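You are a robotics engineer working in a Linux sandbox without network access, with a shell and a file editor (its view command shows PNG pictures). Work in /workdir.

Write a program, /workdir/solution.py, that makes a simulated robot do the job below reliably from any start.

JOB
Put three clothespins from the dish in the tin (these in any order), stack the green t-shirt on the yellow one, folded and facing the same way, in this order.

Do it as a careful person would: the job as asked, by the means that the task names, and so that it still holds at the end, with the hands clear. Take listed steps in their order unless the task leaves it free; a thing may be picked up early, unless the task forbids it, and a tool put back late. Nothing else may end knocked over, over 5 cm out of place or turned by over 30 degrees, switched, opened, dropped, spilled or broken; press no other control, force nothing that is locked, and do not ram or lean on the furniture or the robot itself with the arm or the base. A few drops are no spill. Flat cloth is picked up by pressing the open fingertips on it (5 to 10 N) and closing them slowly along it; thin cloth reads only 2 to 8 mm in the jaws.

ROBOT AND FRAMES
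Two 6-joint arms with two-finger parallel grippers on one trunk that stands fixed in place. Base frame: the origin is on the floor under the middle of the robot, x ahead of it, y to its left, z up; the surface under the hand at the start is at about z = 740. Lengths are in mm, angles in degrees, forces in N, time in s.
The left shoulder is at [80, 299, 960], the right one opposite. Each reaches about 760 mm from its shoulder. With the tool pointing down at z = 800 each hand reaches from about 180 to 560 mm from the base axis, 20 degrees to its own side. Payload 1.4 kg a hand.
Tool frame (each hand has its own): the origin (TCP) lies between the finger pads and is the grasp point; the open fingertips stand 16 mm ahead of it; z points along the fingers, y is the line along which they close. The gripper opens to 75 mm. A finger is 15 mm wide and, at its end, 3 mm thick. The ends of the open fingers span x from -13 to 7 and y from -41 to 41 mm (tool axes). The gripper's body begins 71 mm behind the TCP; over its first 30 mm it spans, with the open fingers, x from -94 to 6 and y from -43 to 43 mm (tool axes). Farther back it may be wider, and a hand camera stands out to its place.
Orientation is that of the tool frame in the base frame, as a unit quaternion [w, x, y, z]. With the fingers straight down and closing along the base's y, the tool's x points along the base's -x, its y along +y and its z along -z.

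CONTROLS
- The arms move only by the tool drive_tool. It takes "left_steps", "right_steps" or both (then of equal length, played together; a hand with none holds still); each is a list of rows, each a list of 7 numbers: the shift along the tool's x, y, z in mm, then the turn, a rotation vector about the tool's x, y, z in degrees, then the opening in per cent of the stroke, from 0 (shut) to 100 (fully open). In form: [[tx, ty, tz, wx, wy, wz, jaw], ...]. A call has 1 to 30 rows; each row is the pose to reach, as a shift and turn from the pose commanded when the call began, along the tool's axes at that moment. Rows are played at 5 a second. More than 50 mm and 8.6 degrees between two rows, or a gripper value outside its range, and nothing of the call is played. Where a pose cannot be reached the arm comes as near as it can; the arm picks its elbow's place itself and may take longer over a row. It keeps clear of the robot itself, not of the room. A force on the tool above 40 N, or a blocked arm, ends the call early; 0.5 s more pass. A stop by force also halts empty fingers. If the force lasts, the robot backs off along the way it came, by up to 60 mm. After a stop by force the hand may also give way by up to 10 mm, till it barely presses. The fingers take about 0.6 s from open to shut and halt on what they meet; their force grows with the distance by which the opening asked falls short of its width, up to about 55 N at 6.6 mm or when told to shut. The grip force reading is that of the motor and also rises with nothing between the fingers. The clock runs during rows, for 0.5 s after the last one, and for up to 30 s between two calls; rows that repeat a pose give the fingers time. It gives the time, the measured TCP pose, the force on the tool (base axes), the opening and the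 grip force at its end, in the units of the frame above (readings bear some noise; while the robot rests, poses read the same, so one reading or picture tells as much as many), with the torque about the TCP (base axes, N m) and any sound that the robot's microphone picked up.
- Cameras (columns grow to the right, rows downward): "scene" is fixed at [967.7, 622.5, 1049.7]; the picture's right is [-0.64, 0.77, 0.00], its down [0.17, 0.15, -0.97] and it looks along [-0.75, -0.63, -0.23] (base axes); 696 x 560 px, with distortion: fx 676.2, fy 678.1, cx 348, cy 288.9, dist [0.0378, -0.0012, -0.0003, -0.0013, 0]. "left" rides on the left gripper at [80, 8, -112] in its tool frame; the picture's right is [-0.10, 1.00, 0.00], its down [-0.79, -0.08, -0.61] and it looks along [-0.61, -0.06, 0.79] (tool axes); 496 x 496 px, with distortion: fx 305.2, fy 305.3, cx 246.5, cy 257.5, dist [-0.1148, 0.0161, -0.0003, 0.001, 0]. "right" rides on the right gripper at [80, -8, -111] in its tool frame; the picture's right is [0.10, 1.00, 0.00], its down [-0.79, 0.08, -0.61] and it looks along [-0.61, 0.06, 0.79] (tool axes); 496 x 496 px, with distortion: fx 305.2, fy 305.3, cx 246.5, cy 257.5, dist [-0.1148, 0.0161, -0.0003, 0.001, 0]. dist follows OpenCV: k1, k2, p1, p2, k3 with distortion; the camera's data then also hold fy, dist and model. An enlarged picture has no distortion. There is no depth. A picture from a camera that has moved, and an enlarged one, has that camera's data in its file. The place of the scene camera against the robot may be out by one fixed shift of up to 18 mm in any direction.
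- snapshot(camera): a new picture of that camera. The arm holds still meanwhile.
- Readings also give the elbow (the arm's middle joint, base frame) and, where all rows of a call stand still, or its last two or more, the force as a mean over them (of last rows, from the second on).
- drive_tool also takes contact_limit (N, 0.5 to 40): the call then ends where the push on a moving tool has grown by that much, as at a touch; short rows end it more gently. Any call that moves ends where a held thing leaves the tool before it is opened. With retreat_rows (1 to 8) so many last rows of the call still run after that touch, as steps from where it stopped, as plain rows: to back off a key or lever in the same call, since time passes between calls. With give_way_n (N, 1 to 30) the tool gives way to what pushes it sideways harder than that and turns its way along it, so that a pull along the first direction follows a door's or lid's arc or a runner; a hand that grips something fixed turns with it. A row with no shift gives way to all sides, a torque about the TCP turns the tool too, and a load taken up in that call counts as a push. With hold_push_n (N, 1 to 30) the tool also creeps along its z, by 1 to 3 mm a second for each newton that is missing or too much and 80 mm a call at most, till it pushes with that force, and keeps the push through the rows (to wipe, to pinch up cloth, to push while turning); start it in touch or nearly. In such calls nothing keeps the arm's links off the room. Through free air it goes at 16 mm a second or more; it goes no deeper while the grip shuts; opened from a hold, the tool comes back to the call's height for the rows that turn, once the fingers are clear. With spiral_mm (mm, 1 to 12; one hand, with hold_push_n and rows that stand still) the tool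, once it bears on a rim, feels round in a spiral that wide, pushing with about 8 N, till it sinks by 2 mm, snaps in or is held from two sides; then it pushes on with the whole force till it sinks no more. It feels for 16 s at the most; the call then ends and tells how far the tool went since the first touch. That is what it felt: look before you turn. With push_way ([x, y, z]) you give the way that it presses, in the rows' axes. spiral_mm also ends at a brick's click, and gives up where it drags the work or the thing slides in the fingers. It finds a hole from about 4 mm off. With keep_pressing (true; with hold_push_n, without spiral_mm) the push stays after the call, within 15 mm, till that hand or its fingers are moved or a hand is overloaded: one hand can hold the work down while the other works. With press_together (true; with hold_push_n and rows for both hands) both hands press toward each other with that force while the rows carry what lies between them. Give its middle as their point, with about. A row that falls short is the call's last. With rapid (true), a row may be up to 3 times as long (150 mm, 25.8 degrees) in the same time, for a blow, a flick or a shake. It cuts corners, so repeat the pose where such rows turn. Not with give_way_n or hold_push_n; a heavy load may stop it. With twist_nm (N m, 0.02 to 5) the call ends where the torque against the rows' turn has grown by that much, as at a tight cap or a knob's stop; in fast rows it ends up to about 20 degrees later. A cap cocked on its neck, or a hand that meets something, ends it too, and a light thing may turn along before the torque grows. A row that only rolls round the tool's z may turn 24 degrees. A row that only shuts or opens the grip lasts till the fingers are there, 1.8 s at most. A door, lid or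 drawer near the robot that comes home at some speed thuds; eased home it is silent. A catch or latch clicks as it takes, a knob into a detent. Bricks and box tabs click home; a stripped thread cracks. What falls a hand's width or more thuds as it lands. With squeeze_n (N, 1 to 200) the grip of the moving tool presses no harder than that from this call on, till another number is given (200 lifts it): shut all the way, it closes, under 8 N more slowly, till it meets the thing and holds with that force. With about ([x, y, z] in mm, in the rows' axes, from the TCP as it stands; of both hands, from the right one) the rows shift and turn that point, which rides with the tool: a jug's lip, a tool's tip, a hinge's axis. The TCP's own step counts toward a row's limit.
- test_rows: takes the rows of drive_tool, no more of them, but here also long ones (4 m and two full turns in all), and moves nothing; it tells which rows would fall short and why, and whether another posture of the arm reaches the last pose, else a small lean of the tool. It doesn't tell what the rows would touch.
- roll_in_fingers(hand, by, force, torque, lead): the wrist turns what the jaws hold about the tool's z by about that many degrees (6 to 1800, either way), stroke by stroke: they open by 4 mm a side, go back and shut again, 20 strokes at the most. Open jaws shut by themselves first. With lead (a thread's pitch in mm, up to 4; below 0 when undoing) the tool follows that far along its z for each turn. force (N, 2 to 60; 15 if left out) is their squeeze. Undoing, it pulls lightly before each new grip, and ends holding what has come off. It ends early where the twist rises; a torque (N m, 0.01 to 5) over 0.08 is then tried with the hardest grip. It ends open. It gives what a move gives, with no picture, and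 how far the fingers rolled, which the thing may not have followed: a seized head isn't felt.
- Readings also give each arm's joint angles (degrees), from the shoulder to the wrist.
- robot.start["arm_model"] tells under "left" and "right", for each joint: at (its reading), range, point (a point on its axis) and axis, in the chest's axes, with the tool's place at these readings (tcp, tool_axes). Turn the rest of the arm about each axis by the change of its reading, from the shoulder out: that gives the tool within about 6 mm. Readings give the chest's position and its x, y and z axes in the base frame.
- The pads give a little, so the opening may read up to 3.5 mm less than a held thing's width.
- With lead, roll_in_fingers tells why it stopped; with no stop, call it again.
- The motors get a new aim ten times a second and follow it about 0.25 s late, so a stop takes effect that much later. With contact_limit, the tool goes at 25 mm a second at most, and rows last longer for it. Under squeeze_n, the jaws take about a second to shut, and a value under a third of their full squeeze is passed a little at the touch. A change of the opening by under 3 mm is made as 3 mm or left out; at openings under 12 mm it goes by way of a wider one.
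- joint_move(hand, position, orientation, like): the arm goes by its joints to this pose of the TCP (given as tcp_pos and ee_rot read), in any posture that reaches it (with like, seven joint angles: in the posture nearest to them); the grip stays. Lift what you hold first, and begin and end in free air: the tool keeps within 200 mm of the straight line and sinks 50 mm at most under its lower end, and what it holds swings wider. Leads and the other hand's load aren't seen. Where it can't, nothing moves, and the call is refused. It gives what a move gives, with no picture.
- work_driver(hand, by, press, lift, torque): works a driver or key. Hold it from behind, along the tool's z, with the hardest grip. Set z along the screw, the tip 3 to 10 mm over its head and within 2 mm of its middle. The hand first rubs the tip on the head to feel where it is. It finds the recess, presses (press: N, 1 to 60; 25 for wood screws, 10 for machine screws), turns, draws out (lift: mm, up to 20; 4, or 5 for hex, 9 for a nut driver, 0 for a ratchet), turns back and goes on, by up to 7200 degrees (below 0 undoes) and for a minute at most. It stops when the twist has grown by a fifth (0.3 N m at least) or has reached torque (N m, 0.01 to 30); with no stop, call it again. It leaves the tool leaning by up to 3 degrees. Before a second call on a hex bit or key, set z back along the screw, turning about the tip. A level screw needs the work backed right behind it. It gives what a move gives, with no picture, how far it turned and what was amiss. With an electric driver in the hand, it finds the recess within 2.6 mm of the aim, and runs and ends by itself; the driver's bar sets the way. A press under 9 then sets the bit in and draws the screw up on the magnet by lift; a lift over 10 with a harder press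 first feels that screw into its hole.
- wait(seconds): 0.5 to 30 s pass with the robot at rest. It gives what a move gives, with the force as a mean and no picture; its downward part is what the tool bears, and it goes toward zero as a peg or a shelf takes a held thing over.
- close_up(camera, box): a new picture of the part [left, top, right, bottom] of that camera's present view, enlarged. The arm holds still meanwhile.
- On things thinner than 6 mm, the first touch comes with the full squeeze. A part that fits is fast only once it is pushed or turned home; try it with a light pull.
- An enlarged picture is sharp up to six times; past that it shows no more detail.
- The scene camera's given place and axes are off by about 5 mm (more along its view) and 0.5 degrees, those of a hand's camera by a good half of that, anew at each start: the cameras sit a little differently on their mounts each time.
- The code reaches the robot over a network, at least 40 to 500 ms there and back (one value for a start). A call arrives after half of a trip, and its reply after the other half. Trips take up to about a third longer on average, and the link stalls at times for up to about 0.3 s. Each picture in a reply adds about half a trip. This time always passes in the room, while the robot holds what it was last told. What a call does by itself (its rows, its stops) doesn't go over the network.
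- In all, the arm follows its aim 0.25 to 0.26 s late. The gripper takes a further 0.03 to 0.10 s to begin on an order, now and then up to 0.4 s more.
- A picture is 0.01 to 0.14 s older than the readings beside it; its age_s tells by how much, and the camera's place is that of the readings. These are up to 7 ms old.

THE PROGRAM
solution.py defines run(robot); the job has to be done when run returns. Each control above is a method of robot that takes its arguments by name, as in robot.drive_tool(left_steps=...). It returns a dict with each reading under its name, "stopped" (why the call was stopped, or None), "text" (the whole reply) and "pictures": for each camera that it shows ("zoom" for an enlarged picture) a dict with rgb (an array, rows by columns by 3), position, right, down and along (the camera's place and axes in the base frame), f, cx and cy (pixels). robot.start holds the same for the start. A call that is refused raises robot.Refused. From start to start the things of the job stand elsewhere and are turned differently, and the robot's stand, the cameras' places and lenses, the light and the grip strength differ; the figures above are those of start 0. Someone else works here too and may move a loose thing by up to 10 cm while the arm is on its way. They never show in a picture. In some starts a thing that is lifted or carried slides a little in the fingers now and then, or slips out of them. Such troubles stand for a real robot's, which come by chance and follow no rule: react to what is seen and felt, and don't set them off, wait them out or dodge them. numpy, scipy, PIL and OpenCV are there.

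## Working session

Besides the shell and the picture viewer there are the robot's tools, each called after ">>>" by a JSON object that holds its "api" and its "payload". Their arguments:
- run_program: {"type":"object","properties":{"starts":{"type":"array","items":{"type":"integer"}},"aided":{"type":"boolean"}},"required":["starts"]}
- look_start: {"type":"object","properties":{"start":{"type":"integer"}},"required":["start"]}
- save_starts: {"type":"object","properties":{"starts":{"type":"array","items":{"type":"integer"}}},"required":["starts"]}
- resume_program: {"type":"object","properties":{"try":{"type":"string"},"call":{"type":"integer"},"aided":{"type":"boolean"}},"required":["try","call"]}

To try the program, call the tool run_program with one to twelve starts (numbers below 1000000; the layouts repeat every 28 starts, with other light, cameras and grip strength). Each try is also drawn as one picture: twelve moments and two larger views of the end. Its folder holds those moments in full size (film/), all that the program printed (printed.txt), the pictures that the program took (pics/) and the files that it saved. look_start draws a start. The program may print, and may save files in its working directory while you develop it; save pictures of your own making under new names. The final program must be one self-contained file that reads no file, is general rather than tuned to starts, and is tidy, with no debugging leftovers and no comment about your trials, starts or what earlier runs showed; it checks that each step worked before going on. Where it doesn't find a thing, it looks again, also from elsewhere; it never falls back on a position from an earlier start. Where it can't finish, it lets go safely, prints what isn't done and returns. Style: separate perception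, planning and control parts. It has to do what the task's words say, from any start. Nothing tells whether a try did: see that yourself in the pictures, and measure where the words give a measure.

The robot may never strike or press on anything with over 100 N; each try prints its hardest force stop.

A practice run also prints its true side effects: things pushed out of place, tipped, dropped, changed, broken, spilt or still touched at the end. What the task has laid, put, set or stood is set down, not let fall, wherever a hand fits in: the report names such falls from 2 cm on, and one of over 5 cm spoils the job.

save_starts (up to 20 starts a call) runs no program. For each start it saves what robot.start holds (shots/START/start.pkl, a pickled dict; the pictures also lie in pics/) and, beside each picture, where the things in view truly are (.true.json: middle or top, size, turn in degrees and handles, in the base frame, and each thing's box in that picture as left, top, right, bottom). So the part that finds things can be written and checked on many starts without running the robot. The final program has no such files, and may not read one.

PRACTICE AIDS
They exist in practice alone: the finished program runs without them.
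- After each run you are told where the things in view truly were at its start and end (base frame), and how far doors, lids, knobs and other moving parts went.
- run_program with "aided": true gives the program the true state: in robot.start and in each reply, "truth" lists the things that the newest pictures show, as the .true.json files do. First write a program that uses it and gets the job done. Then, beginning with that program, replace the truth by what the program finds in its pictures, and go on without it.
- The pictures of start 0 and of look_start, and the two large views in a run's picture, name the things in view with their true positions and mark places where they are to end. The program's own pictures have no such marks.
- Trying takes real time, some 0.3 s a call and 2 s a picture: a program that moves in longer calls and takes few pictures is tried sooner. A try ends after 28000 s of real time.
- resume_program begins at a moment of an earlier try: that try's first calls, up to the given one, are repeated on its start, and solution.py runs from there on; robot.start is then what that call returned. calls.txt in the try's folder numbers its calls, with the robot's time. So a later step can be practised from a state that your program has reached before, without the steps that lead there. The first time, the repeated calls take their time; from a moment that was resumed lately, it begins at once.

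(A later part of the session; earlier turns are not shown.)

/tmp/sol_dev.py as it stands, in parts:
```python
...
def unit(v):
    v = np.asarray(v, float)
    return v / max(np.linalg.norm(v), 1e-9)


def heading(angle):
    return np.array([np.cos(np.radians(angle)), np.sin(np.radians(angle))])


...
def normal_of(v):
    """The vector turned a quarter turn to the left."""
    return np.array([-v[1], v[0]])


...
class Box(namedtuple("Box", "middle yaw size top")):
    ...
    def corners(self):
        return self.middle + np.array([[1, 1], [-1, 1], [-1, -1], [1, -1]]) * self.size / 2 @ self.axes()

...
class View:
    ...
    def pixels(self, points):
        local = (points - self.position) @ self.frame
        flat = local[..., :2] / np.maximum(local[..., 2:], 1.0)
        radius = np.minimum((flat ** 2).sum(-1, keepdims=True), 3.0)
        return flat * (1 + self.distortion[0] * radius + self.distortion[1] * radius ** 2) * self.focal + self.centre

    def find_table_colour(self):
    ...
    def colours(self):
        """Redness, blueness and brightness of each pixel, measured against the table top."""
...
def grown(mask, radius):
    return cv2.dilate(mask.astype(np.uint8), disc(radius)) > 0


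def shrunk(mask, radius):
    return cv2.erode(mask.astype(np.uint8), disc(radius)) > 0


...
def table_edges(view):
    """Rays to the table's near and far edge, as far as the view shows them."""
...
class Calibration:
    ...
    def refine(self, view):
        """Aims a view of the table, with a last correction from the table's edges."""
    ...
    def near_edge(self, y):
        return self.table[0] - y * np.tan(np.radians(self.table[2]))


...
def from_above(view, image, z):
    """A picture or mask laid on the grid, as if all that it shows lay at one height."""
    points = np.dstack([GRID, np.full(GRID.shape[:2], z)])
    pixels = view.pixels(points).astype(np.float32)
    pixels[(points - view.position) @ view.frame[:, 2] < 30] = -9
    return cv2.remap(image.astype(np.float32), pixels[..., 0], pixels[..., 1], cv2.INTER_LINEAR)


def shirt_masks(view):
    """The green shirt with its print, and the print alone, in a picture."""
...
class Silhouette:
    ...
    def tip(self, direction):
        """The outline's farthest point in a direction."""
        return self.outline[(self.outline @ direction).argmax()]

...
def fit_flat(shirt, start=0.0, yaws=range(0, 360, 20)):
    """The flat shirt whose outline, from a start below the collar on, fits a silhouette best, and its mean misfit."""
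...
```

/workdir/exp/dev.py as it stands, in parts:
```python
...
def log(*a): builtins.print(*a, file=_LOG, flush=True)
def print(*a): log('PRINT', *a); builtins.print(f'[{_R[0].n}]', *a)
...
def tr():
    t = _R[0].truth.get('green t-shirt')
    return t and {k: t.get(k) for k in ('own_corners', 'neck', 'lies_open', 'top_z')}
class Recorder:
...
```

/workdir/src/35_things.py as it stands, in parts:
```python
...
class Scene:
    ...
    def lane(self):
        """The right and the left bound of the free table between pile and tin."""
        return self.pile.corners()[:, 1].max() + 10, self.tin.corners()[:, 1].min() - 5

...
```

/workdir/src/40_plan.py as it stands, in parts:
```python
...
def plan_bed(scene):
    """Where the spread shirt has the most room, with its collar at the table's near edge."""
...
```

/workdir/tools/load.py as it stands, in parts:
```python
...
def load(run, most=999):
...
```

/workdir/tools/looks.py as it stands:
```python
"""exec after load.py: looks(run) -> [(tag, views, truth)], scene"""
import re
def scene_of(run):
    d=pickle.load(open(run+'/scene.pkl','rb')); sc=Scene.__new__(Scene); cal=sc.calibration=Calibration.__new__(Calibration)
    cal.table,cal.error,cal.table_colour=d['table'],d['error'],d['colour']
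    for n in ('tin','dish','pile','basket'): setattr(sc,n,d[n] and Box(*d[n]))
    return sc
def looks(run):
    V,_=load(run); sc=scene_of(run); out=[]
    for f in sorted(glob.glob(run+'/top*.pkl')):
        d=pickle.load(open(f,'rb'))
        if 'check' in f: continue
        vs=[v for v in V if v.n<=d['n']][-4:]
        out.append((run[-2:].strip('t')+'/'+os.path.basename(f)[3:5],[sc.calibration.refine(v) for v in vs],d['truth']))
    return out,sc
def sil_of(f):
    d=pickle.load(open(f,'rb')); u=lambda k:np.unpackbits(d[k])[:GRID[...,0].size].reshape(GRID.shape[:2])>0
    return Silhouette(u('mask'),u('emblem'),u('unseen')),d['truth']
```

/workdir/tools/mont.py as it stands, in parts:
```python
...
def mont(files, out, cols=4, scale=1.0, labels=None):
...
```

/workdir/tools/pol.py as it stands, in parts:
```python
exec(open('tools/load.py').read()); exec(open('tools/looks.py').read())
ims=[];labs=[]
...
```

View /workdir/v/a.jpg

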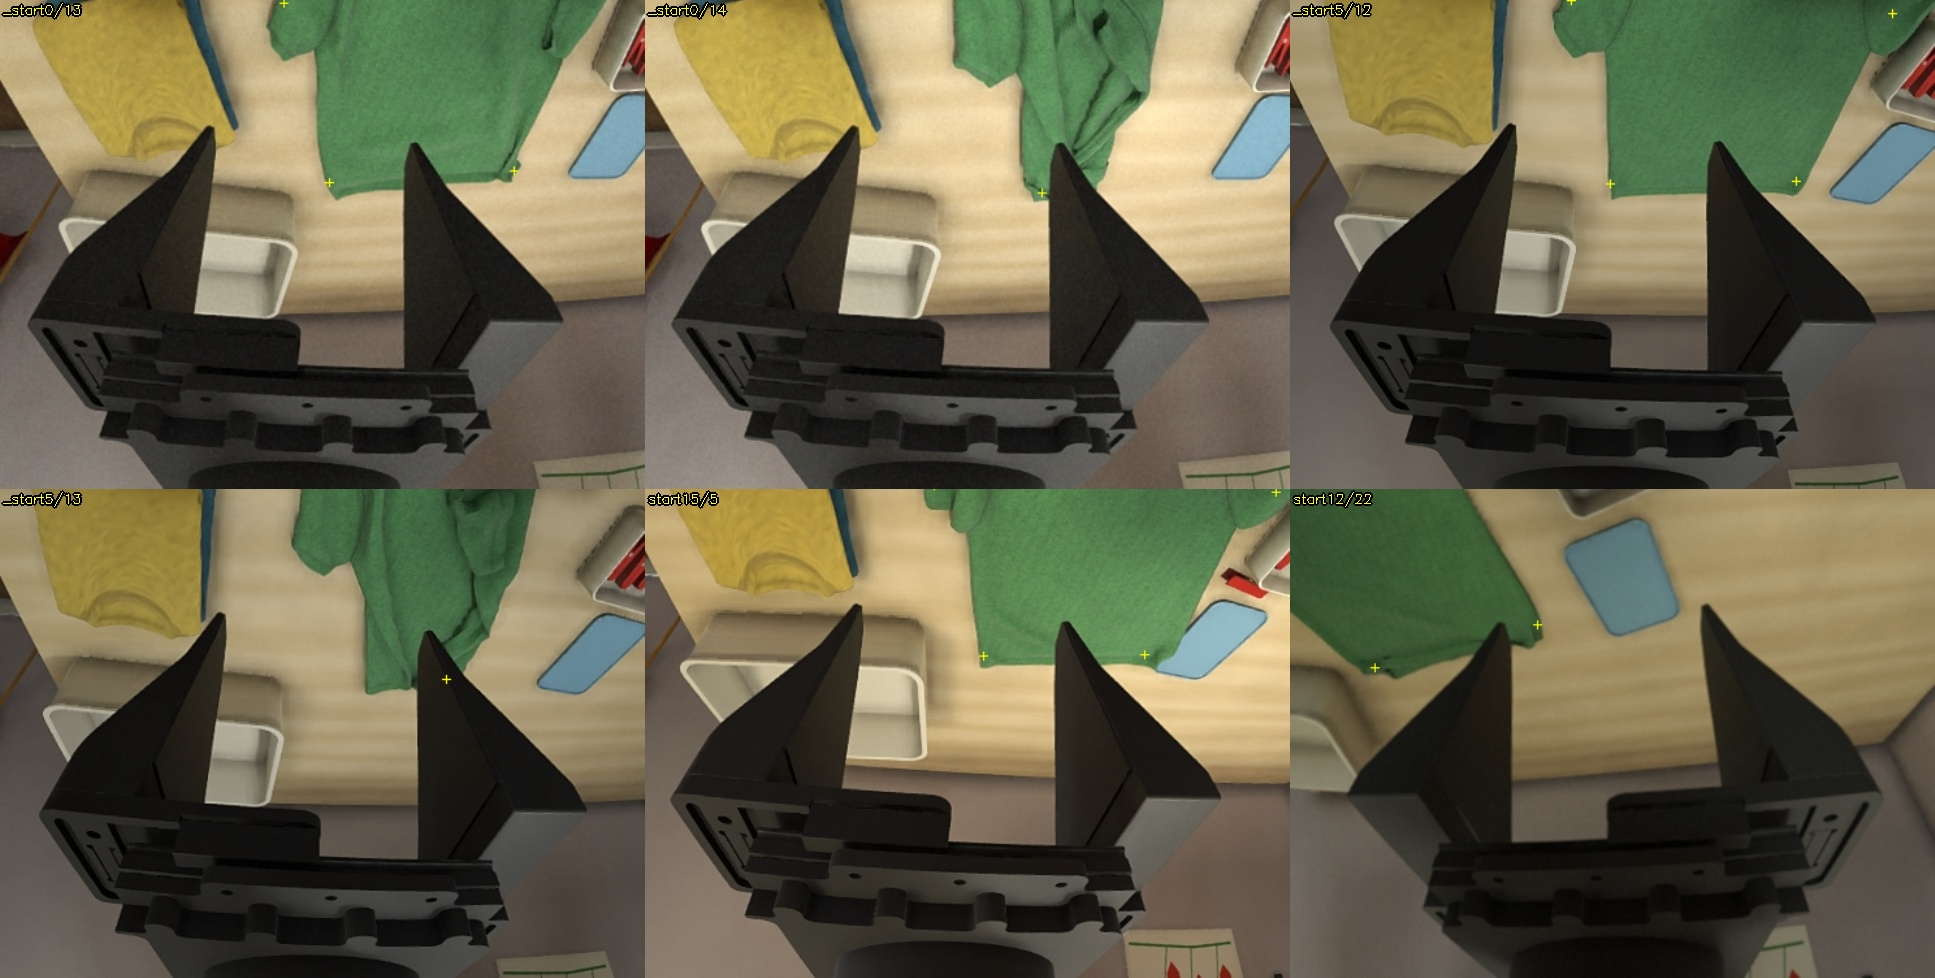

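```bash
cd /workdir; cat > /tmp/p3.py <<'E'
exec(open('tools/load.py').read()); exec(open('tools/looks.py').read())
N=['HL','HR','SR','SL']
def lab(p,t):
    d=np.linalg.norm(np.array(t['own_corners'])[:,:2]-p,axis=1); return f"{N[d.argmin()]}{d.min():3.0f}"
D=[]
for f in sorted(glob.glob('runs/02[02]_*/top*_do.pkl')):
    s,t=sil_of(f)
    if not t or not t['own_corners'] or s.area<45000: continue
    tag=f.split('/')[1].replace('_start','/')+'/'+f.split('top')[1][:2]
    flat,m=fit_flat(s); body,bm=fit_flat(s,270,(-20,0,20))
    left,right=(s.tip(heading(a)) for a in (115,-115)); n=normal_of(unit(left-right)); far=s.tip(-n)
    D.append((tag,f,flat,m,body,bm))
    print(tag,f"A{s.area/1000:.0f} e{s.emblem.sum()*4} flat {m:.0f} {flat.yaw:.0f} U {bm:.1f} | base {np.linalg.norm(left-right):.0f} h {(left-far)@n:.0f} dl {np.linalg.norm(left-far):.0f} dr {np.linalg.norm(right-far):.0f}",lab(left,t),lab(far,t),lab(right,t))
E
timeout 560 python3 /tmp/p3.py
```

```text
022/0/03 A96 e444 flat 31 -97 U 4.7 | base 400 h 283 dl 349 dr 344 SR 14 HR142 SL 43
022/0/04 A123 e3608 flat 12 10 U 6.3 | base 360 h 385 dl 490 dr 390 SR 18 HL 26 SL115
022/0/05 A139 e3552 flat 7 106 U 15.8 | base 369 h 408 dl 487 dr 420 HR 10 SL 14 SR 29
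022/0/06 A115 e0 flat 19 9 U 6.3 | base 391 h 314 dl 409 dr 339 SL 14 HR 80 SR 92
022/0/07 A121 e0 flat 17 13 U 5.4 | base 414 h 312 dl 318 dr 472 SL 21 HL 34 SR 73
022/0/08 A126 e0 flat 17 15 U 6.2 | base 415 h 303 dl 322 dr 430 SL 18 HL 71 SR 76
022/0/10 A86 e0 flat 37 -102 U 13.8 | base 398 h 305 dl 316 dr 438 HL 44 SL 22 SR  2
022/0/11 A116 e0 flat 19 105 U 15.8 | base 350 h 406 dl 463 dr 426 HL 20 SR 21 SL 45
022/0/12 A114 e0 flat 18 8 U 5.4 | base 301 h 375 dl 376 dr 470 SL 52 HL 40 SR 54
022/0/13 A130 e0 flat 9 4 U 3.2 | base 368 h 365 dl 478 dr 370 SL 56 HR 20 SR 56
022/0/14 A72 e0 flat 56 148 U 19.5 | base 214 h 379 dl 394 dr 393 SL 87 HR 59 SR 64
022/0/16 A58 e0 flat 63 94 U 13.3 | base 425 h 222 dl 318 dr 298 SL121 SR  8 HL 38
022/0/17 A81 e0 flat 45 81 U 15.3 | base 374 h 260 dl 364 dr 287 SR 42 SL 87 HL 30
022/0/18 A77 e0 flat 48 124 U 9.0 | base 378 h 278 dl 362 dr 314 SL 95 SR  5 HR 29
022/1/03 A80 e2292 flat 42 -93 U 12.0 | base 365 h 336 dl 350 dr 428 HL  9 SL  6 SR 25
022/1/04 A92 e0 flat 34 -4 U 4.4 | base 344 h 332 dl 338 dr 433 SL 10 HL 26 SR 35
022/1/05 A132 e0 flat 7 9 U 3.1 | base 406 h 355 dl 362 dr 488 SL 13 HL 14 SR 12
022/10/03 A81 e0 flat 48 -129 U 12.4 | base 488 h 242 dl 408 dr 290 SR 38 SL  2 HL  8
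022/10/04 A103 e3112 flat 29 -116 U 16.4 | base 342 h 373 dl 424 dr 398 SL 48 SR  8 HL 14
022/10/06 A93 e0 flat 38 -89 U 16.3 | base 491 h 286 dl 317 dr 456 HR 10 SR  7 SL  2
022/10/07 A128 e2516 flat 9 105 U 22.5 | base 365 h 358 dl 406 dr 399 HR  8 SL 68 SR 50
022/10/08 A106 e0 flat 26 1 U 4.9 | base 386 h 323 dl 448 dr 331 SL 54 HR 12 SR 49
022/10/09 A132 e0 flat 10 -3 U 6.0 | base 366 h 374 dl 377 dr 491 SL 69 HL 16 SR 45
022/10/10 A139 e0 flat 6 -3 U 4.9 | base 443 h 356 dl 500 dr 367 SL  9 HR 30 SR 45
022/12/03 A74 e2396 flat 50 135 U 13.1 | base 431 h 278 dl 413 dr 305 SL 24 SR 65 HR  2
022/12/04 A99 e0 flat 27 9 U 2.0 | base 417 h 311 dl 440 dr 329 SL 11 HR  7 SR 28
022/12/05 A119 e0 flat 15 8 U 9.3 | base 382 h 333 dl 345 dr 444 SL  8 HL 11 SR100
022/12/06 A118 e0 flat 15 8 U 9.9 | base 381 h 331 dl 344 dr 439 SL  4 HL 11 SR 95
022/12/07 A118 e0 flat 15 8 U 12.7 | base 374 h 346 dl 414 dr 375 SL  9 HR 56 SR106
022/12/08 A118 e0 flat 16 8 U 13.0 | base 371 h 346 dl 416 dr 373 SL  3 HR 56 SR104
022/12/09 A114 e0 flat 19 17 U 16.0 | base 337 h 342 dl 398 dr 368 SL  1 HR 46 SR 87
022/12/10 A114 e0 flat 19 17 U 16.4 | base 335 h 343 dl 399 dr 368 SL  1 HR 46 SR 87
022/12/12 A52 e0 flat 72 -142 U 9.4 | base 408 h 206 dl 344 dr 245 SR 89 SL  7 HL  3
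022/12/13 A52 e0 flat 72 -141 U 9.3 | base 412 h 201 dl 336 dr 246 SR 89 SL 11 HL  6
022/12/14 A109 e3300 flat 21 -105 U 16.5 | base 352 h 391 dl 421 dr 438 SL 28 SR  8 HL 14
022/12/16 A87 e0 flat 41 106 U 14.0 | base 458 h 294 dl 429 dr 328 SR 43 SL  6 HL  1
022/12/17 A86 e3352 flat 39 14 U 16.6 | base 338 h 362 dl 442 dr 371 SL 30 SR  8 HL  8
022/12/19 A53 e0 flat 64 -113 U 10.6 | base 409 h 227 dl 311 dr 300 HL 26 SL  4 SR 22
022/12/20 A97 e0 flat 32 6 U 5.9 | base 416 h 323 dl 432 dr 347 SL 10 HR 21 SR  6
022/12/21 A133 e0 flat 9 11 U 4.3 | base 413 h 356 dl 471 dr 371 SL  9 HR 22 SR 80
022/12/22 A133 e0 flat 9 11 U 4.2 | base 412 h 352 dl 471 dr 366 SL  5 HR 22 SR 77
022/12/23 A87 e0 flat 38 8 U 26.5 | base 378 h 309 dl 371 dr 354 SL  7 HL 17 SR 75
022/14/03 A50 e708 flat 72 90 U 10.7 | base 392 h 237 dl 340 dr 280 SR  6 HR  8 HL 17
022/14/04 A126 e0 flat 11 -106 U 14.0 | base 364 h 403 dl 421 dr 472 SR  9 SL 17 HR 20
022/14/05 A116 e2780 flat 19 -105 U 15.7 | base 360 h 381 dl 425 dr 418 SL 33 SR 22 HL  4
022/14/06 A111 e0 flat 19 9 U 7.6 | base 362 h 329 dl 353 dr 404 SL 44 HL 12 SR 10
022/14/07 A121 e0 flat 13 17 U 4.6 | base 386 h 322 dl 333 dr 441 SL 39 HL  3 SR  4
022/14/08 A115 e0 flat 18 14 U 4.7 | base 304 h 376 dl 428 dr 389 SL 27 HR 48 SR171
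022/14/10 A68 e692 flat 56 81 U 13.2 | base 383 h 229 dl 397 dr 237 SR214 HR 24 HL  6
022/14/11 A77 e228 flat 48 83 U 11.7 | base 380 h 258 dl 399 dr 268 SR211 HL 16 HR 17
022/14/12 A99 e3256 flat 32 -2 U 13.6 | base 278 h 379 dl 401 dr 407 HL 39 SR130 HR 13
022/14/14 A65 e0 flat 63 132 U 10.7 | base 410 h 225 dl 245 dr 386 HL 25 HR 15 SR180
022/14/15 A114 e3164 flat 18 175 U 11.3 | base 254 h 413 dl 437 dr 429 HL 28 SR128 HR  5
022/14/16 A102 e0 flat 27 9 U 12.8 | base 380 h 286 dl 425 dr 294 SL 18 HR 68 SR  1
022/14/17 A65 e0 flat 53 81 U 12.7 | base 392 h 285 dl 419 dr 297 SL 13 SR  4 HR 24
022/14/18 A81 e0 flat 42 98 U 3.1 | base 370 h 316 dl 415 dr 332 SL 10 HR  7 SR  6
022/14/19 A132 e0 flat 8 7 U 4.6 | base 387 h 349 dl 354 dr 477 SL 25 HL 11 SR 36
022/15/03 A93 e2692 flat 35 -99 U 15.0 | base 446 h 337 dl 356 dr 472 HL  9 SL  9 SR 14
022/15/04 A101 e0 flat 29 2 U 4.3 | base 408 h 335 dl 477 dr 342 SL 17 HR 14 SR  9
022/15/05 A135 e0 flat 6 9 U 3.6 | base 399 h 352 dl 363 dr 469 SL  6 HL 30 SR 41
022/2/03 A81 e0 flat 45 -100 U 9.4 | base 303 h 326 dl 331 dr 406 HR 70 SR 23 SL 80
022/2/05 A50 e0 flat 67 -117 U 11.2 | base 424 h 232 dl 340 dr 291 SR 11 HR  5 HL  4
022/2/06 A107 e0 flat 23 175 U 11.5 | base 295 h 375 dl 415 dr 393 HR 37 SR204 HL  7
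022/2/08 A95 e2500 flat 35 123 U 13.1 | base 456 h 305 dl 474 dr 319 SL 12 SR  7 HR 20
022/2/09 A96 e2636 flat 35 122 U 12.7 | base 457 h 306 dl 360 dr 405 SL 16 HL166 HR 26
022/2/10 A93 e0 flat 35 80 U 21.3 | base 372 h 290 dl 290 dr 458 SR205 SL 19 HR 33
022/2/11 A76 e0 flat 47 103 U 15.9 | base 412 h 290 dl 427 dr 307 SL 28 SR 17 HR  9
022/2/12 A113 e0 flat 18 -120 U 14.8 | base 448 h 285 dl 417 dr 320 SR 38 SL 11 HL 19
022/2/13 A113 e3692 flat 21 -102 U 13.1 | base 342 h 376 dl 404 dr 424 SL 39 SR 59 HL  7
022/2/15 A69 e1688 flat 55 112 U 12.1 | base 416 h 247 dl 303 dr 344 SL 76 SR  7 HR 12
022/23/05 A97 e0 flat 32 -117 U 15.5 | base 398 h 309 dl 379 dr 357 SR 84 SL  4 HL107
022/23/06 A95 e516 flat 33 -4 U 16.0 | base 350 h 365 dl 402 dr 408 SL 54 SR 13 HL104
022/23/08 A68 e1404 flat 56 -139 U 10.2 | base 434 h 238 dl 343 dr 303 SL152 HR111 HL 91
022/23/09 A64 e596 flat 59 79 U 14.9 | base 325 h 266 dl 386 dr 269 SR166 HL109 HR 77
022/23/11 A62 e204 flat 63 75 U 18.6 | base 378 h 196 dl 209 dr 362 SR 13 SL149 HR 70
022/23/12 A63 e200 flat 62 75 U 18.8 | base 378 h 205 dl 217 dr 368 SR 16 SL147 HR 71
022/23/13 A63 e204 flat 62 75 U 18.9 | base 374 h 207 dl 221 dr 361 SR 16 SL150 HR 74
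022/23/14 A63 e188 flat 62 122 U 19.0 | base 372 h 211 dl 229 dr 354 SR 14 SL156 HR 75
022/23/16 A83 e1884 flat 44 -119 U 19.0 | base 441 h 237 dl 264 dr 401 HR 65 HL 52 SR 97
022/23/17 A77 e0 flat 50 51 U 9.4 | base 454 h 237 dl 284 dr 381 HL 16 HR 35 SR 69
022/23/18 A91 e3252 flat 39 -1 U 22.4 | base 288 h 338 dl 353 dr 386 HL 40 SL 72 HR 42
022/23/20 A87 e0 flat 41 125 U 14.5 | base 408 h 294 dl 404 dr 321 SR 22 SL 97 HL 53
022/25/04 A47 e0 flat 78 62 U 11.6 | base 423 h 123 dl 213 dr 278 SR 11 HL  5 SL 45
022/25/05 A93 e0 flat 33 -97 U 6.5 | base 396 h 303 dl 324 dr 414 SR 21 HR  7 SL 39
022/25/06 A136 e3284 flat 7 2 U 4.8 | base 406 h 345 dl 465 dr 358 SR 11 HL 55 SL 35
022/3/03 A81 e0 flat 43 -128 U 11.1 | base 461 h 266 dl 343 dr 361 HR  5 SR  4 SL 35
022/3/04 A127 e3328 flat 10 103 U 15.2 | base 372 h 388 dl 443 dr 419 HR 18 SL 26 SR 39
022/3/05 A126 e3268 flat 10 102 U 15.5 | base 370 h 391 dl 445 dr 423 HR 19 SL 29 SR 37
022/4/03 A95 e0 flat 34 130 U 14.3 | base 459 h 289 dl 338 dr 405 HR  6 SR 17 SL 50
022/4/04 A128 e2900 flat 11 101 U 14.8 | base 357 h 408 dl 449 dr 442 HR 17 SL 24 SR 26
022/4/05 A132 e0 flat 7 -2 U 6.4 | base 412 h 352 dl 362 dr 481 SL 32 HL 48 SR 30
022/5/03 A58 e0 flat 67 66 U 13.1 | base 442 h 150 dl 294 dr 242 HR  4 HL 92 SL 19
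022/5/04 A107 e3344 flat 25 -8 U 3.0 | base 308 h 344 dl 345 dr 446 SR125 HR  7 SL 24
022/5/05 A128 e3412 flat 13 6 U 6.4 | base 350 h 373 dl 468 dr 378 SR 36 HL 11 SL 44
022/5/06 A122 e3336 flat 16 -89 U 23.0 | base 382 h 349 dl 349 dr 505 SL 16 SR 17 HL  1
022/5/07 A122 e3408 flat 16 -89 U 23.8 | base 397 h 304 dl 304 dr 499 SL 47 SR 18 HL  3
022/5/08 A121 e0 flat 15 11 U 5.8 | base 411 h 333 dl 357 dr 436 SL 50 HL 52 SR  7
022/5/09 A123 e0 flat 14 8 U 7.5 | base 343 h 356 dl 469 dr 358 SL 58 HR 34 SR 74
022/5/11 A88 e0 flat 36 93 U 5.3 | base 418 h 291 dl 457 dr 299 SL 13 HR 13 SR 11
022/5/12 A139 e0 flat 8 6 U 6.5 | base 403 h 367 dl 509 dr 371 SL  4 HR  4 SR 56
022/5/13 A83 e0 flat 45 16 U 26.3 | base 240 h 386 dl 400 dr 409 SL 76 HL 55 SR 64
022/5/15 A99 e1820 flat 30 -93 U 22.8 | base 419 h 262 dl 274 dr 427 SL107 SR 16 HL  6
022/5/16 A91 e0 flat 36 110 U 15.9 | base 422 h 302 dl 440 dr 319 SR 21 SL  7 HL 16
```

```bash
cd /workdir; cat tools/scenes.py; cat > /tmp/p4.py <<'E'
exec(open('tools/load.py').read()); exec(open('tools/looks.py').read())
for s,k in ((1,4),(10,8),(12,4),(12,20),(14,18),(15,4),(5,11),(25,5),(0,3)):
    run=f'runs/022_start{s}'; sc=scene_of(run); sil,t=sil_of(f'{run}/top{k:02d}_do.pkl')
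    txt=open(run+'/log.txt').read().split(f'LOOK {k} ')[1].split('LOOK')[0]
    right,left=np.add(sc.lane(),(40,-55))
    print(s,k,'lane',np.array(sc.lane()),'edge',sc.calibration.near_edge(0).round(),'basket',sc.basket and (sc.basket.middle,round(sc.basket.yaw)),np.array(t['own_corners'])[:,:2].tolist(),re.findall(r'PINCH .*',txt),re.findall(r'TAUT \d+',txt))
E
timeout 500 python3 /tmp/p4.py; cat > /tmp/p5.py <<'E'
__name__='x'; exec(open('/workdir/tools/scenes.py').read())
for s in sorted(S):
    sc=scene_of(s); b=plan_bed(sc)
    print(s,'lane',np.array(sc.lane()).round(),'w',round(np.diff(sc.lane())[0]),'edge',round(sc.calibration.near_edge(0)),'tin',sc.tin.middle,'dish',sc.dish.middle,'pile',sc.pile.middle,round(sc.pile.yaw),'basket',sc.basket and sc.basket.corners()[sc.basket.corners()@[-1,1]==(sc.basket.corners()@[-1,1]).max()][0].round(),'bed',b.collar.round(),b.yaw)
E
timeout 300 python3 /tmp/p5.py
```

```text
exec(open('tools/load.py').read())
S=pickle.load(open('v/scenes.pkl','rb'))
def scene_of(s):
    sc=Scene.__new__(Scene); sc.calibration=Calibration.__new__(Calibration); sc.calibration.table=S[s]['table']; sc.calibration.error={h:np.zeros(6) for h in HANDS}
    for n in ('tin','dish','pile','basket'): setattr(sc,n,Box(*S[s][n]))
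    return sc
if __name__=='__main__':
  ims=[]
  for s in sorted(S):
    sc=scene_of(s); t=time.time(); bed=plan_bed(sc); print(s,np.array(sc.lane()),bed,time.time()-t)
    im=np.full((410,660,3),255,np.uint8)
    for b in sc.obstacles(): cv2.polylines(im,[grid_cells(b.corners()).astype(np.int32)],True,(0,0,0))
    cv2.polylines(im,[grid_cells(bed.outline()).astype(np.int32)],True,(0,160,0)); ims.append(np.ascontiguousarray(im[::-1,::-1][60:380,90:600]))
  mont(ims,'v/a.jpg',4,.65,sorted(S))
  for f in sorted(glob.glob('runs/00[6-9]*/top*.pkl')+glob.glob('runs/010*/top*.pkl')):
    d=pickle.load(open(f,'rb')); U=lambda k:np.unpackbits(d[k])[:410*660].reshape(410,660)>0
    sil=Silhouette(U('mask'),U('emblem'),U('unseen'))
    if sil.area>80000:
        fl,m=fit_flat(sil,272); print(f,sil.area,fl,m,d['truth'].get('lies_open'),sil.emblem.sum()*4,(grown(sil.mask,3)&sil.unseen).sum())
1 4 lane [-246.5  154.9] edge 279.0 basket (array([ 752., -390.]), -83) [[633.0, 74.0], [609.0, -245.0], [299.0, -196.0], [315.0, 118.0]] ['PINCH left [622.7  50.7] 33', 'PINCH right [ 602.8 -230.9] 75'] ['TAUT 298']
10 8 lane [-198.   334.4] edge 274.0 basket (array([ 732., -310.]), -86) [[591.0, 201.0], [616.0, -105.0], [309.0, -126.0], [304.0, 158.0]] ['PINCH right [610.7 -92.7] 27', 'PINCH left [578.7 186.7] 12'] ['TAUT 309']
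12 4 lane [-173.   294.8] edge 225.0 basket (array([ 674., -234.]), 78) [[569.0, 229.0], [622.0, -42.0], [353.0, -162.0], [305.0, 246.0]] ['PINCH right [573.4 -24.8] 253', 'PINCH left [558.8 214.9] 9'] ['TAUT 250']
12 20 lane [-173.   294.8] edge 225.0 basket (array([ 674., -234.]), 78) [[597.0, 233.0], [585.0, -10.0], [284.0, -145.0], [283.0, 270.0]] ['PINCH right [570.2 -25.7] 155', 'PINCH left [584.7 212.7] 15'] ['TAUT 289']
14 18 lane [-291.8  146. ] edge 277.0 basket (array([ 734., -356.]), 78) [[536.0, 109.0], [594.0, -166.0], [285.0, -264.0], [290.0, 101.0]] ['PINCH right [ 584.9 -164.8] 18', 'PINCH left [526.7 102.7] 9'] ['TAUT 296']
15 4 lane [-387.7   86.3] edge 277.0 basket (array([ 728., -456.]), -86) [[618.0, 21.0], [629.0, -294.0], [301.0, -346.0], [309.0, 52.0]] ['PINCH right [ 603.8 -271.6] 146', 'PINCH left [608.7  -1.3] 36'] ['TAUT 292']
5 11 lane [-292.9  153.1] edge 275.0 basket (array([ 746., -372.]), 90) [[596.0, 87.0], [616.0, -227.0], [332.0, -280.0], [341.0, 128.0]] ['PINCH right [ 610.9 -216.8] 81', 'PINCH left [594.9  68.8] 24'] ['TAUT 296']
25 5 lane [-257.   230.3] edge 278.0 basket (array([ 726., -396.]), 86) [[542.0, -255.0], [596.0, 67.0], [311.0, 176.0], [325.0, -198.0]] ['PINCH left [582.9  54.8] 24', 'PINCH right [ 534.5 -229.6] 61'] ['TAUT 298']
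0 3 lane [-280.6  158.9] edge 275.0 basket (array([ 752., -400.]), 81) [[565.0, -306.0], [591.0, -8.0], [350.0, 72.0], [339.0, -301.0]] ['PINCH left [588.7 -13.3] 33', 'PINCH right [ 539.3 -251.6] 276'] ['TAUT 260']
0 lane [-279.  158.] w 437 edge 273 tin [378. 232.] dish [548. 286.] pile [ 442. -392.] 9 basket [ 649. -201.] bed [235. -69.] 8
1 lane [-246.  153.] w 399 edge 281 tin [372. 232.] dish [570. 246.] pile [ 426. -356.] 6 basket [ 609. -248.] bed [243. -76.] 8
2 lane [-263.  202.] w 465 edge 271 tin [372. 274.] dish [558. 252.] pile [ 430. -362.] 0 basket [ 531. -196.] bed [233. -25.] 8
4 lane [-343.  182.] w 526 edge 275 tin [382. 256.] dish [564. 258.] pile [ 428. -448.] 3 basket [ 595. -253.] bed [237. -37.] 2
6 lane [-192.  280.] w 472 edge 274 tin [386. 350.] dish [570. 340.] pile [ 426. -296.] 3 basket [ 567. -118.] bed [236.  54.] 6
9 lane [-199.  314.] w 513 edge 270 tin [374. 384.] dish [552. 324.] pile [ 420. -298.] 0 basket [ 491. -146.] bed [232.  87.] 0
12 lane [-171.  296.] w 467 edge 225 tin [322. 380.] dish [510. 388.] pile [ 368. -270.] 0 basket [580. -48.] bed [195.  71.] 8
15 lane [-392.   84.] w 476 edge 278 tin [392. 158.] dish [570. 134.] pile [ 436. -500.] 6 basket [ 591. -312.] bed [ 240. -138.] 8
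19 lane [-252.  164.] w 416 edge 272 tin [374. 236.] dish [560. 294.] pile [ 438. -358.] -4 basket [ 624. -205.] bed [234. -58.] 8
20 lane [-339.  118.] w 457 edge 272 tin [362. 200.] dish [562. 238.] pile [ 424. -446.] 5 basket [ 504. -299.] bed [ 234. -113.] 8
23 lane [-187.  380.] w 567 edge 221 tin [314. 452.] dish [506. 386.] pile [ 392. -286.] 0 basket [567. -84.] bed [215. 159.] -4
25 lane [-259.  228.] w 487 edge 278 tin [382. 298.] dish [546. 252.] pile [ 424. -358.] 0 basket [ 610. -223.] bed [240.  -5.] 2
26 lane [-364.  104.] w 468 edge 279 tin [364. 174.] dish [566. 162.] pile [ 438. -474.] 6 basket [ 684. -251.] bed [ 243. -126.] 8
27 lane [-238.  158.] w 396 edge 276 tin [374. 236.] dish [560. 244.] pile [ 444. -356.] -12 basket [ 616. -207.] bed [239. -68.] 8
```

```bash
cd /workdir; cat > /tmp/p6.py <<'E'
exec(open('tools/load.py').read()); exec(open('tools/looks.py').read())
ims=[];L=[]
for run,k in (('022_start2',6),('022_start23',18)):
    run='runs/'+run; V,_=load(run); sc=scene_of(run)
    print(sc.calibration.table_colour, sc.calibration.error, sc.calibration.table)
    d=pickle.load(open(glob.glob(run+f'/top{k:02d}*.pkl')[0],'rb'))
    vs=[sc.calibration.refine(v) for v in V if v.n<=d['n']][-4:]
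    for v in vs:
        im=np.ascontiguousarray(v.rgb[...,::-1]); m=shirt_masks(v)[0]; im[m&~shrunk(m,1)]=255
        for p in d['truth']['own_corners']: cv2.circle(im,tuple(int(c) for c in v.pixels(np.array(p))),4,(0,0,255),1)
        r,b,l=v.colours(); g=grown(m,6)&v.clear&(r<-.1)
        print(v.hand,np.percentile(r[g],[5,50,95]).round(2).tolist(),np.percentile(b[g],[5,50,95]).round(2).tolist(),v.find_table_colour(),list(table_edges(v)))
        ims.append(im); L.append(v.hand)
mont(ims,'v/a.jpg',4,1.0,L)
E
timeout 500 python3 /tmp/p6.py
```

```text
{'left': array([203.5, 179. , 125. ], dtype=float32), 'right': array([198., 155., 103.], dtype=float32)} {'left': array([-1.2,  7.5, -0.2, -1.2, -2.3, -5. ]), 'right': array([-1. ,  0.8, -3. , -2.7,  0.8, -4. ])} [ 273.8 1104.2    0.2]
left [-0.56, -0.53, -0.38] [-0.25, -0.2, -0.13] [203. 179. 125.] ['near']
right [-0.54, -0.52, -0.37] [-0.29, -0.23, -0.17] [193. 153.  99.] ['near']
left [-0.56, -0.53, -0.41] [-0.25, -0.2, -0.13] [204. 179. 125.] ['far']
right [-0.55, -0.52, -0.4] [-0.31, -0.24, -0.17] [195. 157. 104.] ['far']
{'left': array([173.5, 153.5, 111.5], dtype=float32), 'right': array([193., 167., 125.], dtype=float32)} {'left': array([ 1.1,  3.9, -2.5, -1.6,  0.7,  2. ]), 'right': array([ 0.3,  0.9, -2.9, -2.2, -0.7, -2.1])} [ 219.8 1053.7    0.5]
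left [-0.56, -0.52, -0.34] [-0.27, -0.2, -0.13] [170. 150. 110.] ['near']
right [-0.55, -0.53, -0.35] [-0.3, -0.23, -0.15] [188. 163. 119.] ['near', 'far']
left [-0.56, -0.53, -0.28] [-0.26, -0.21, -0.13] [154. 135.  98.] []
right [-0.55, -0.52, -0.24] [-0.25, -0.21, -0.1] [197. 172. 128.] []
```

View /workdir/v/a.jpg

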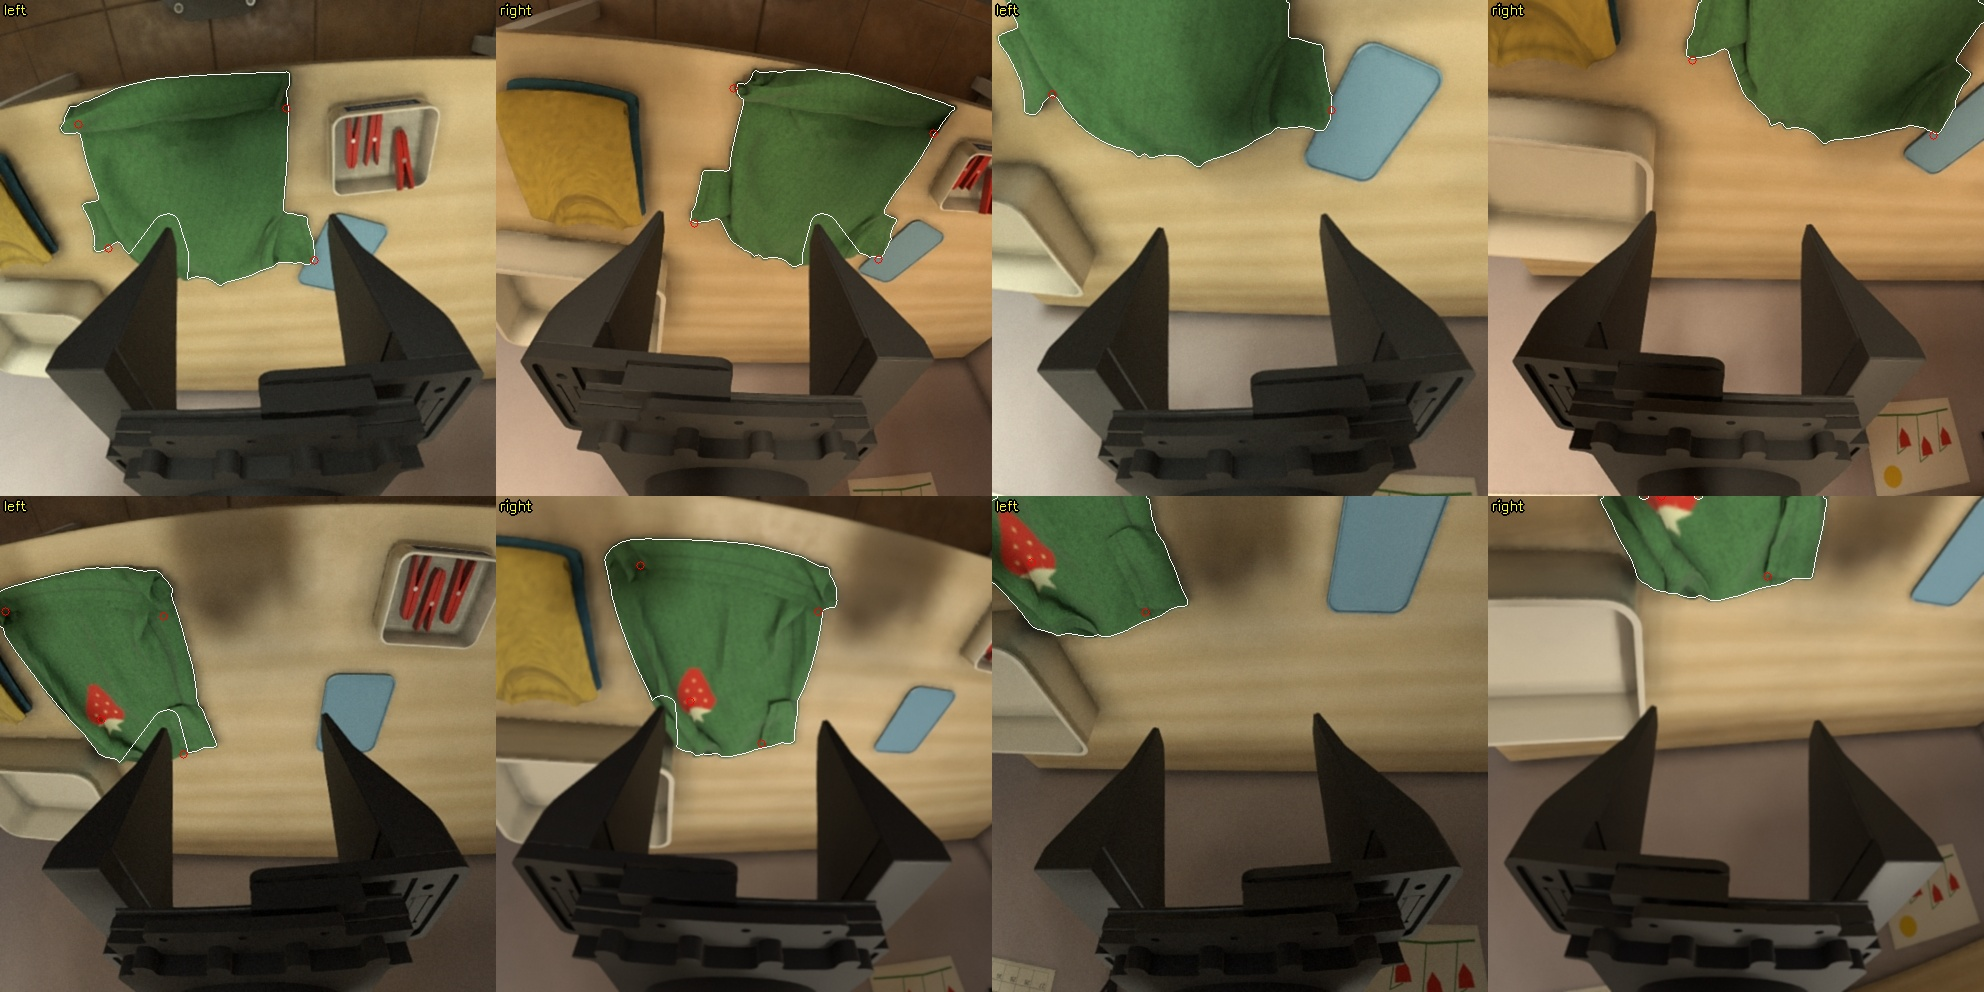

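```bash
cd /workdir; cat > /tmp/p7.py <<'E'
exec(open('tools/load.py').read()); exec(open('tools/looks.py').read())
from scipy.optimize import minimize
def offset(va,vb):
    A=[from_above(v,np.dstack([v.clear,shirt_masks(v)[0]]),744) for v in (va,vb)]
    ok=shrunk((A[0][...,0]>.99)&(A[1][...,0]>.99),14)
    best=min((np.abs(np.roll(A[0][...,1],(i,j),(0,1))-A[1][...,1])[ok].sum(),-2*i,-2*j) for i in range(-12,13,1) for j in range(-16,17,1))
    return best[1:]
for s,k in ((0,4),(1,5),(2,6),(2,13),(3,4),(4,5),(5,12),(10,10),(12,21),(14,19),(15,5),(23,18),(25,6)):
    run=f'runs/022_start{s}'; V,T=load(run); sc=scene_of(run)
    d=pickle.load(open(glob.glob(run+f'/top{k:02d}*.pkl')[0],'rb'))
    vs=[sc.calibration.refine(v) for v in V if v.n<=d['n']][-4:]
    print(s,k,'L-R near',offset(vs[0],vs[1]),'L near-far',offset(vs[0],vs[2]),'R near-far',offset(vs[1],vs[3]),'L-R far',offset(vs[2],vs[3]),'tin',sc.tin.middle-np.array(T['tin']['centre'][:2]) if 'tin' in T else list(T),'err',sc.calibration.error['left'][:3],sc.calibration.error['right'][:3],flush=True)
E
timeout 570 python3 /tmp/p7.py
```

```text
0 4 L-R near (0, 2) L near-far (-8, 2) R near-far (-2, 6) L-R far (4, 4) tin [-2.  4.] err [-1.2 -2.3 -1.2] [1.5 0.4 4.5]
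1 5 L-R near (2, -14) L near-far (2, 0) R near-far (-2, 0) L-R far (4, -16) tin [2. 1.] err [ 3.   2.4 -1.6] [ 0.4 -3.2 -3.1]
2 6 L-R near (0, -20) L near-far (-14, 22) R near-far (-2, -4) L-R far (24, -32) tin [-2.  3.] err [-1.2  7.5 -0.2] [-1.   0.8 -3. ]
2 13 L-R near (0, -20) L near-far (-14, 20) R near-far (4, 2) L-R far (22, -32) tin [-2.  3.] err [-1.2  7.5 -0.2] [-1.   0.8 -3. ]
3 4 L-R near (0, 0) L near-far (0, -4) R near-far (0, -4) L-R far (2, -2) tin [ 1. -3.] err [-1.5 -0.6 -1.9] [ 1.  -3.4 -5. ]
4 5 L-R near (2, -12) L near-far (0, 0) R near-far (-8, 4) L-R far (0, -16) tin [-2.  2.] err [ 0.1  3.  -1.9] [ 1.3  1.4 -2.9]
5 12 L-R near (0, -4) L near-far (-2, -8) R near-far (-6, 4) L-R far (-2, 0) tin [-3.  1.] err [-0.4  0.1 -3.7] [ 0.7  1.1 -1.4]
10 10 L-R near (0, 2) L near-far (0, 2) R near-far (-2, -2) L-R far (0, -2) tin [-4.  2.] err [ 1.1 -0.5 -0.1] [-0.3  0.1  0.4]
12 21 L-R near (-2, 0) L near-far (-4, -2) R near-far (-2, -6) L-R far (0, -4) tin [ 0. -5.] err [-0.3 -2.4 -0.8] [-0.5  0.2 -0.2]
14 19 L-R near (0, -8) L near-far (0, -6) R near-far (-2, 0) L-R far (0, 2) tin [2. 0.] err [-0.8 -0.8 -1.9] [ 0.8 -3.2 -0.6]
15 5 L-R near (4, -14) L near-far (-6, 6) R near-far (-4, -2) L-R far (4, -14) tin [ 0. -1.] err [ 0.5  0.5 -1.1] [-0.6 -3.4 -1.3]
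23 18 L-R near (0, 0) L near-far (-10, 8) R near-far (2, -2) L-R far (-4, -8) tin [-9.  3.] err [ 1.1  3.9 -2.5] [ 0.3  0.9 -2.9]
25 6 L-R near (0, -8) L near-far (2, -2) R near-far (-4, -2) L-R far (-6, -4) tin [-2.  1.] err [ 0.9 -1.6 -3.3] [ 0.4 -3.   2.1]
```

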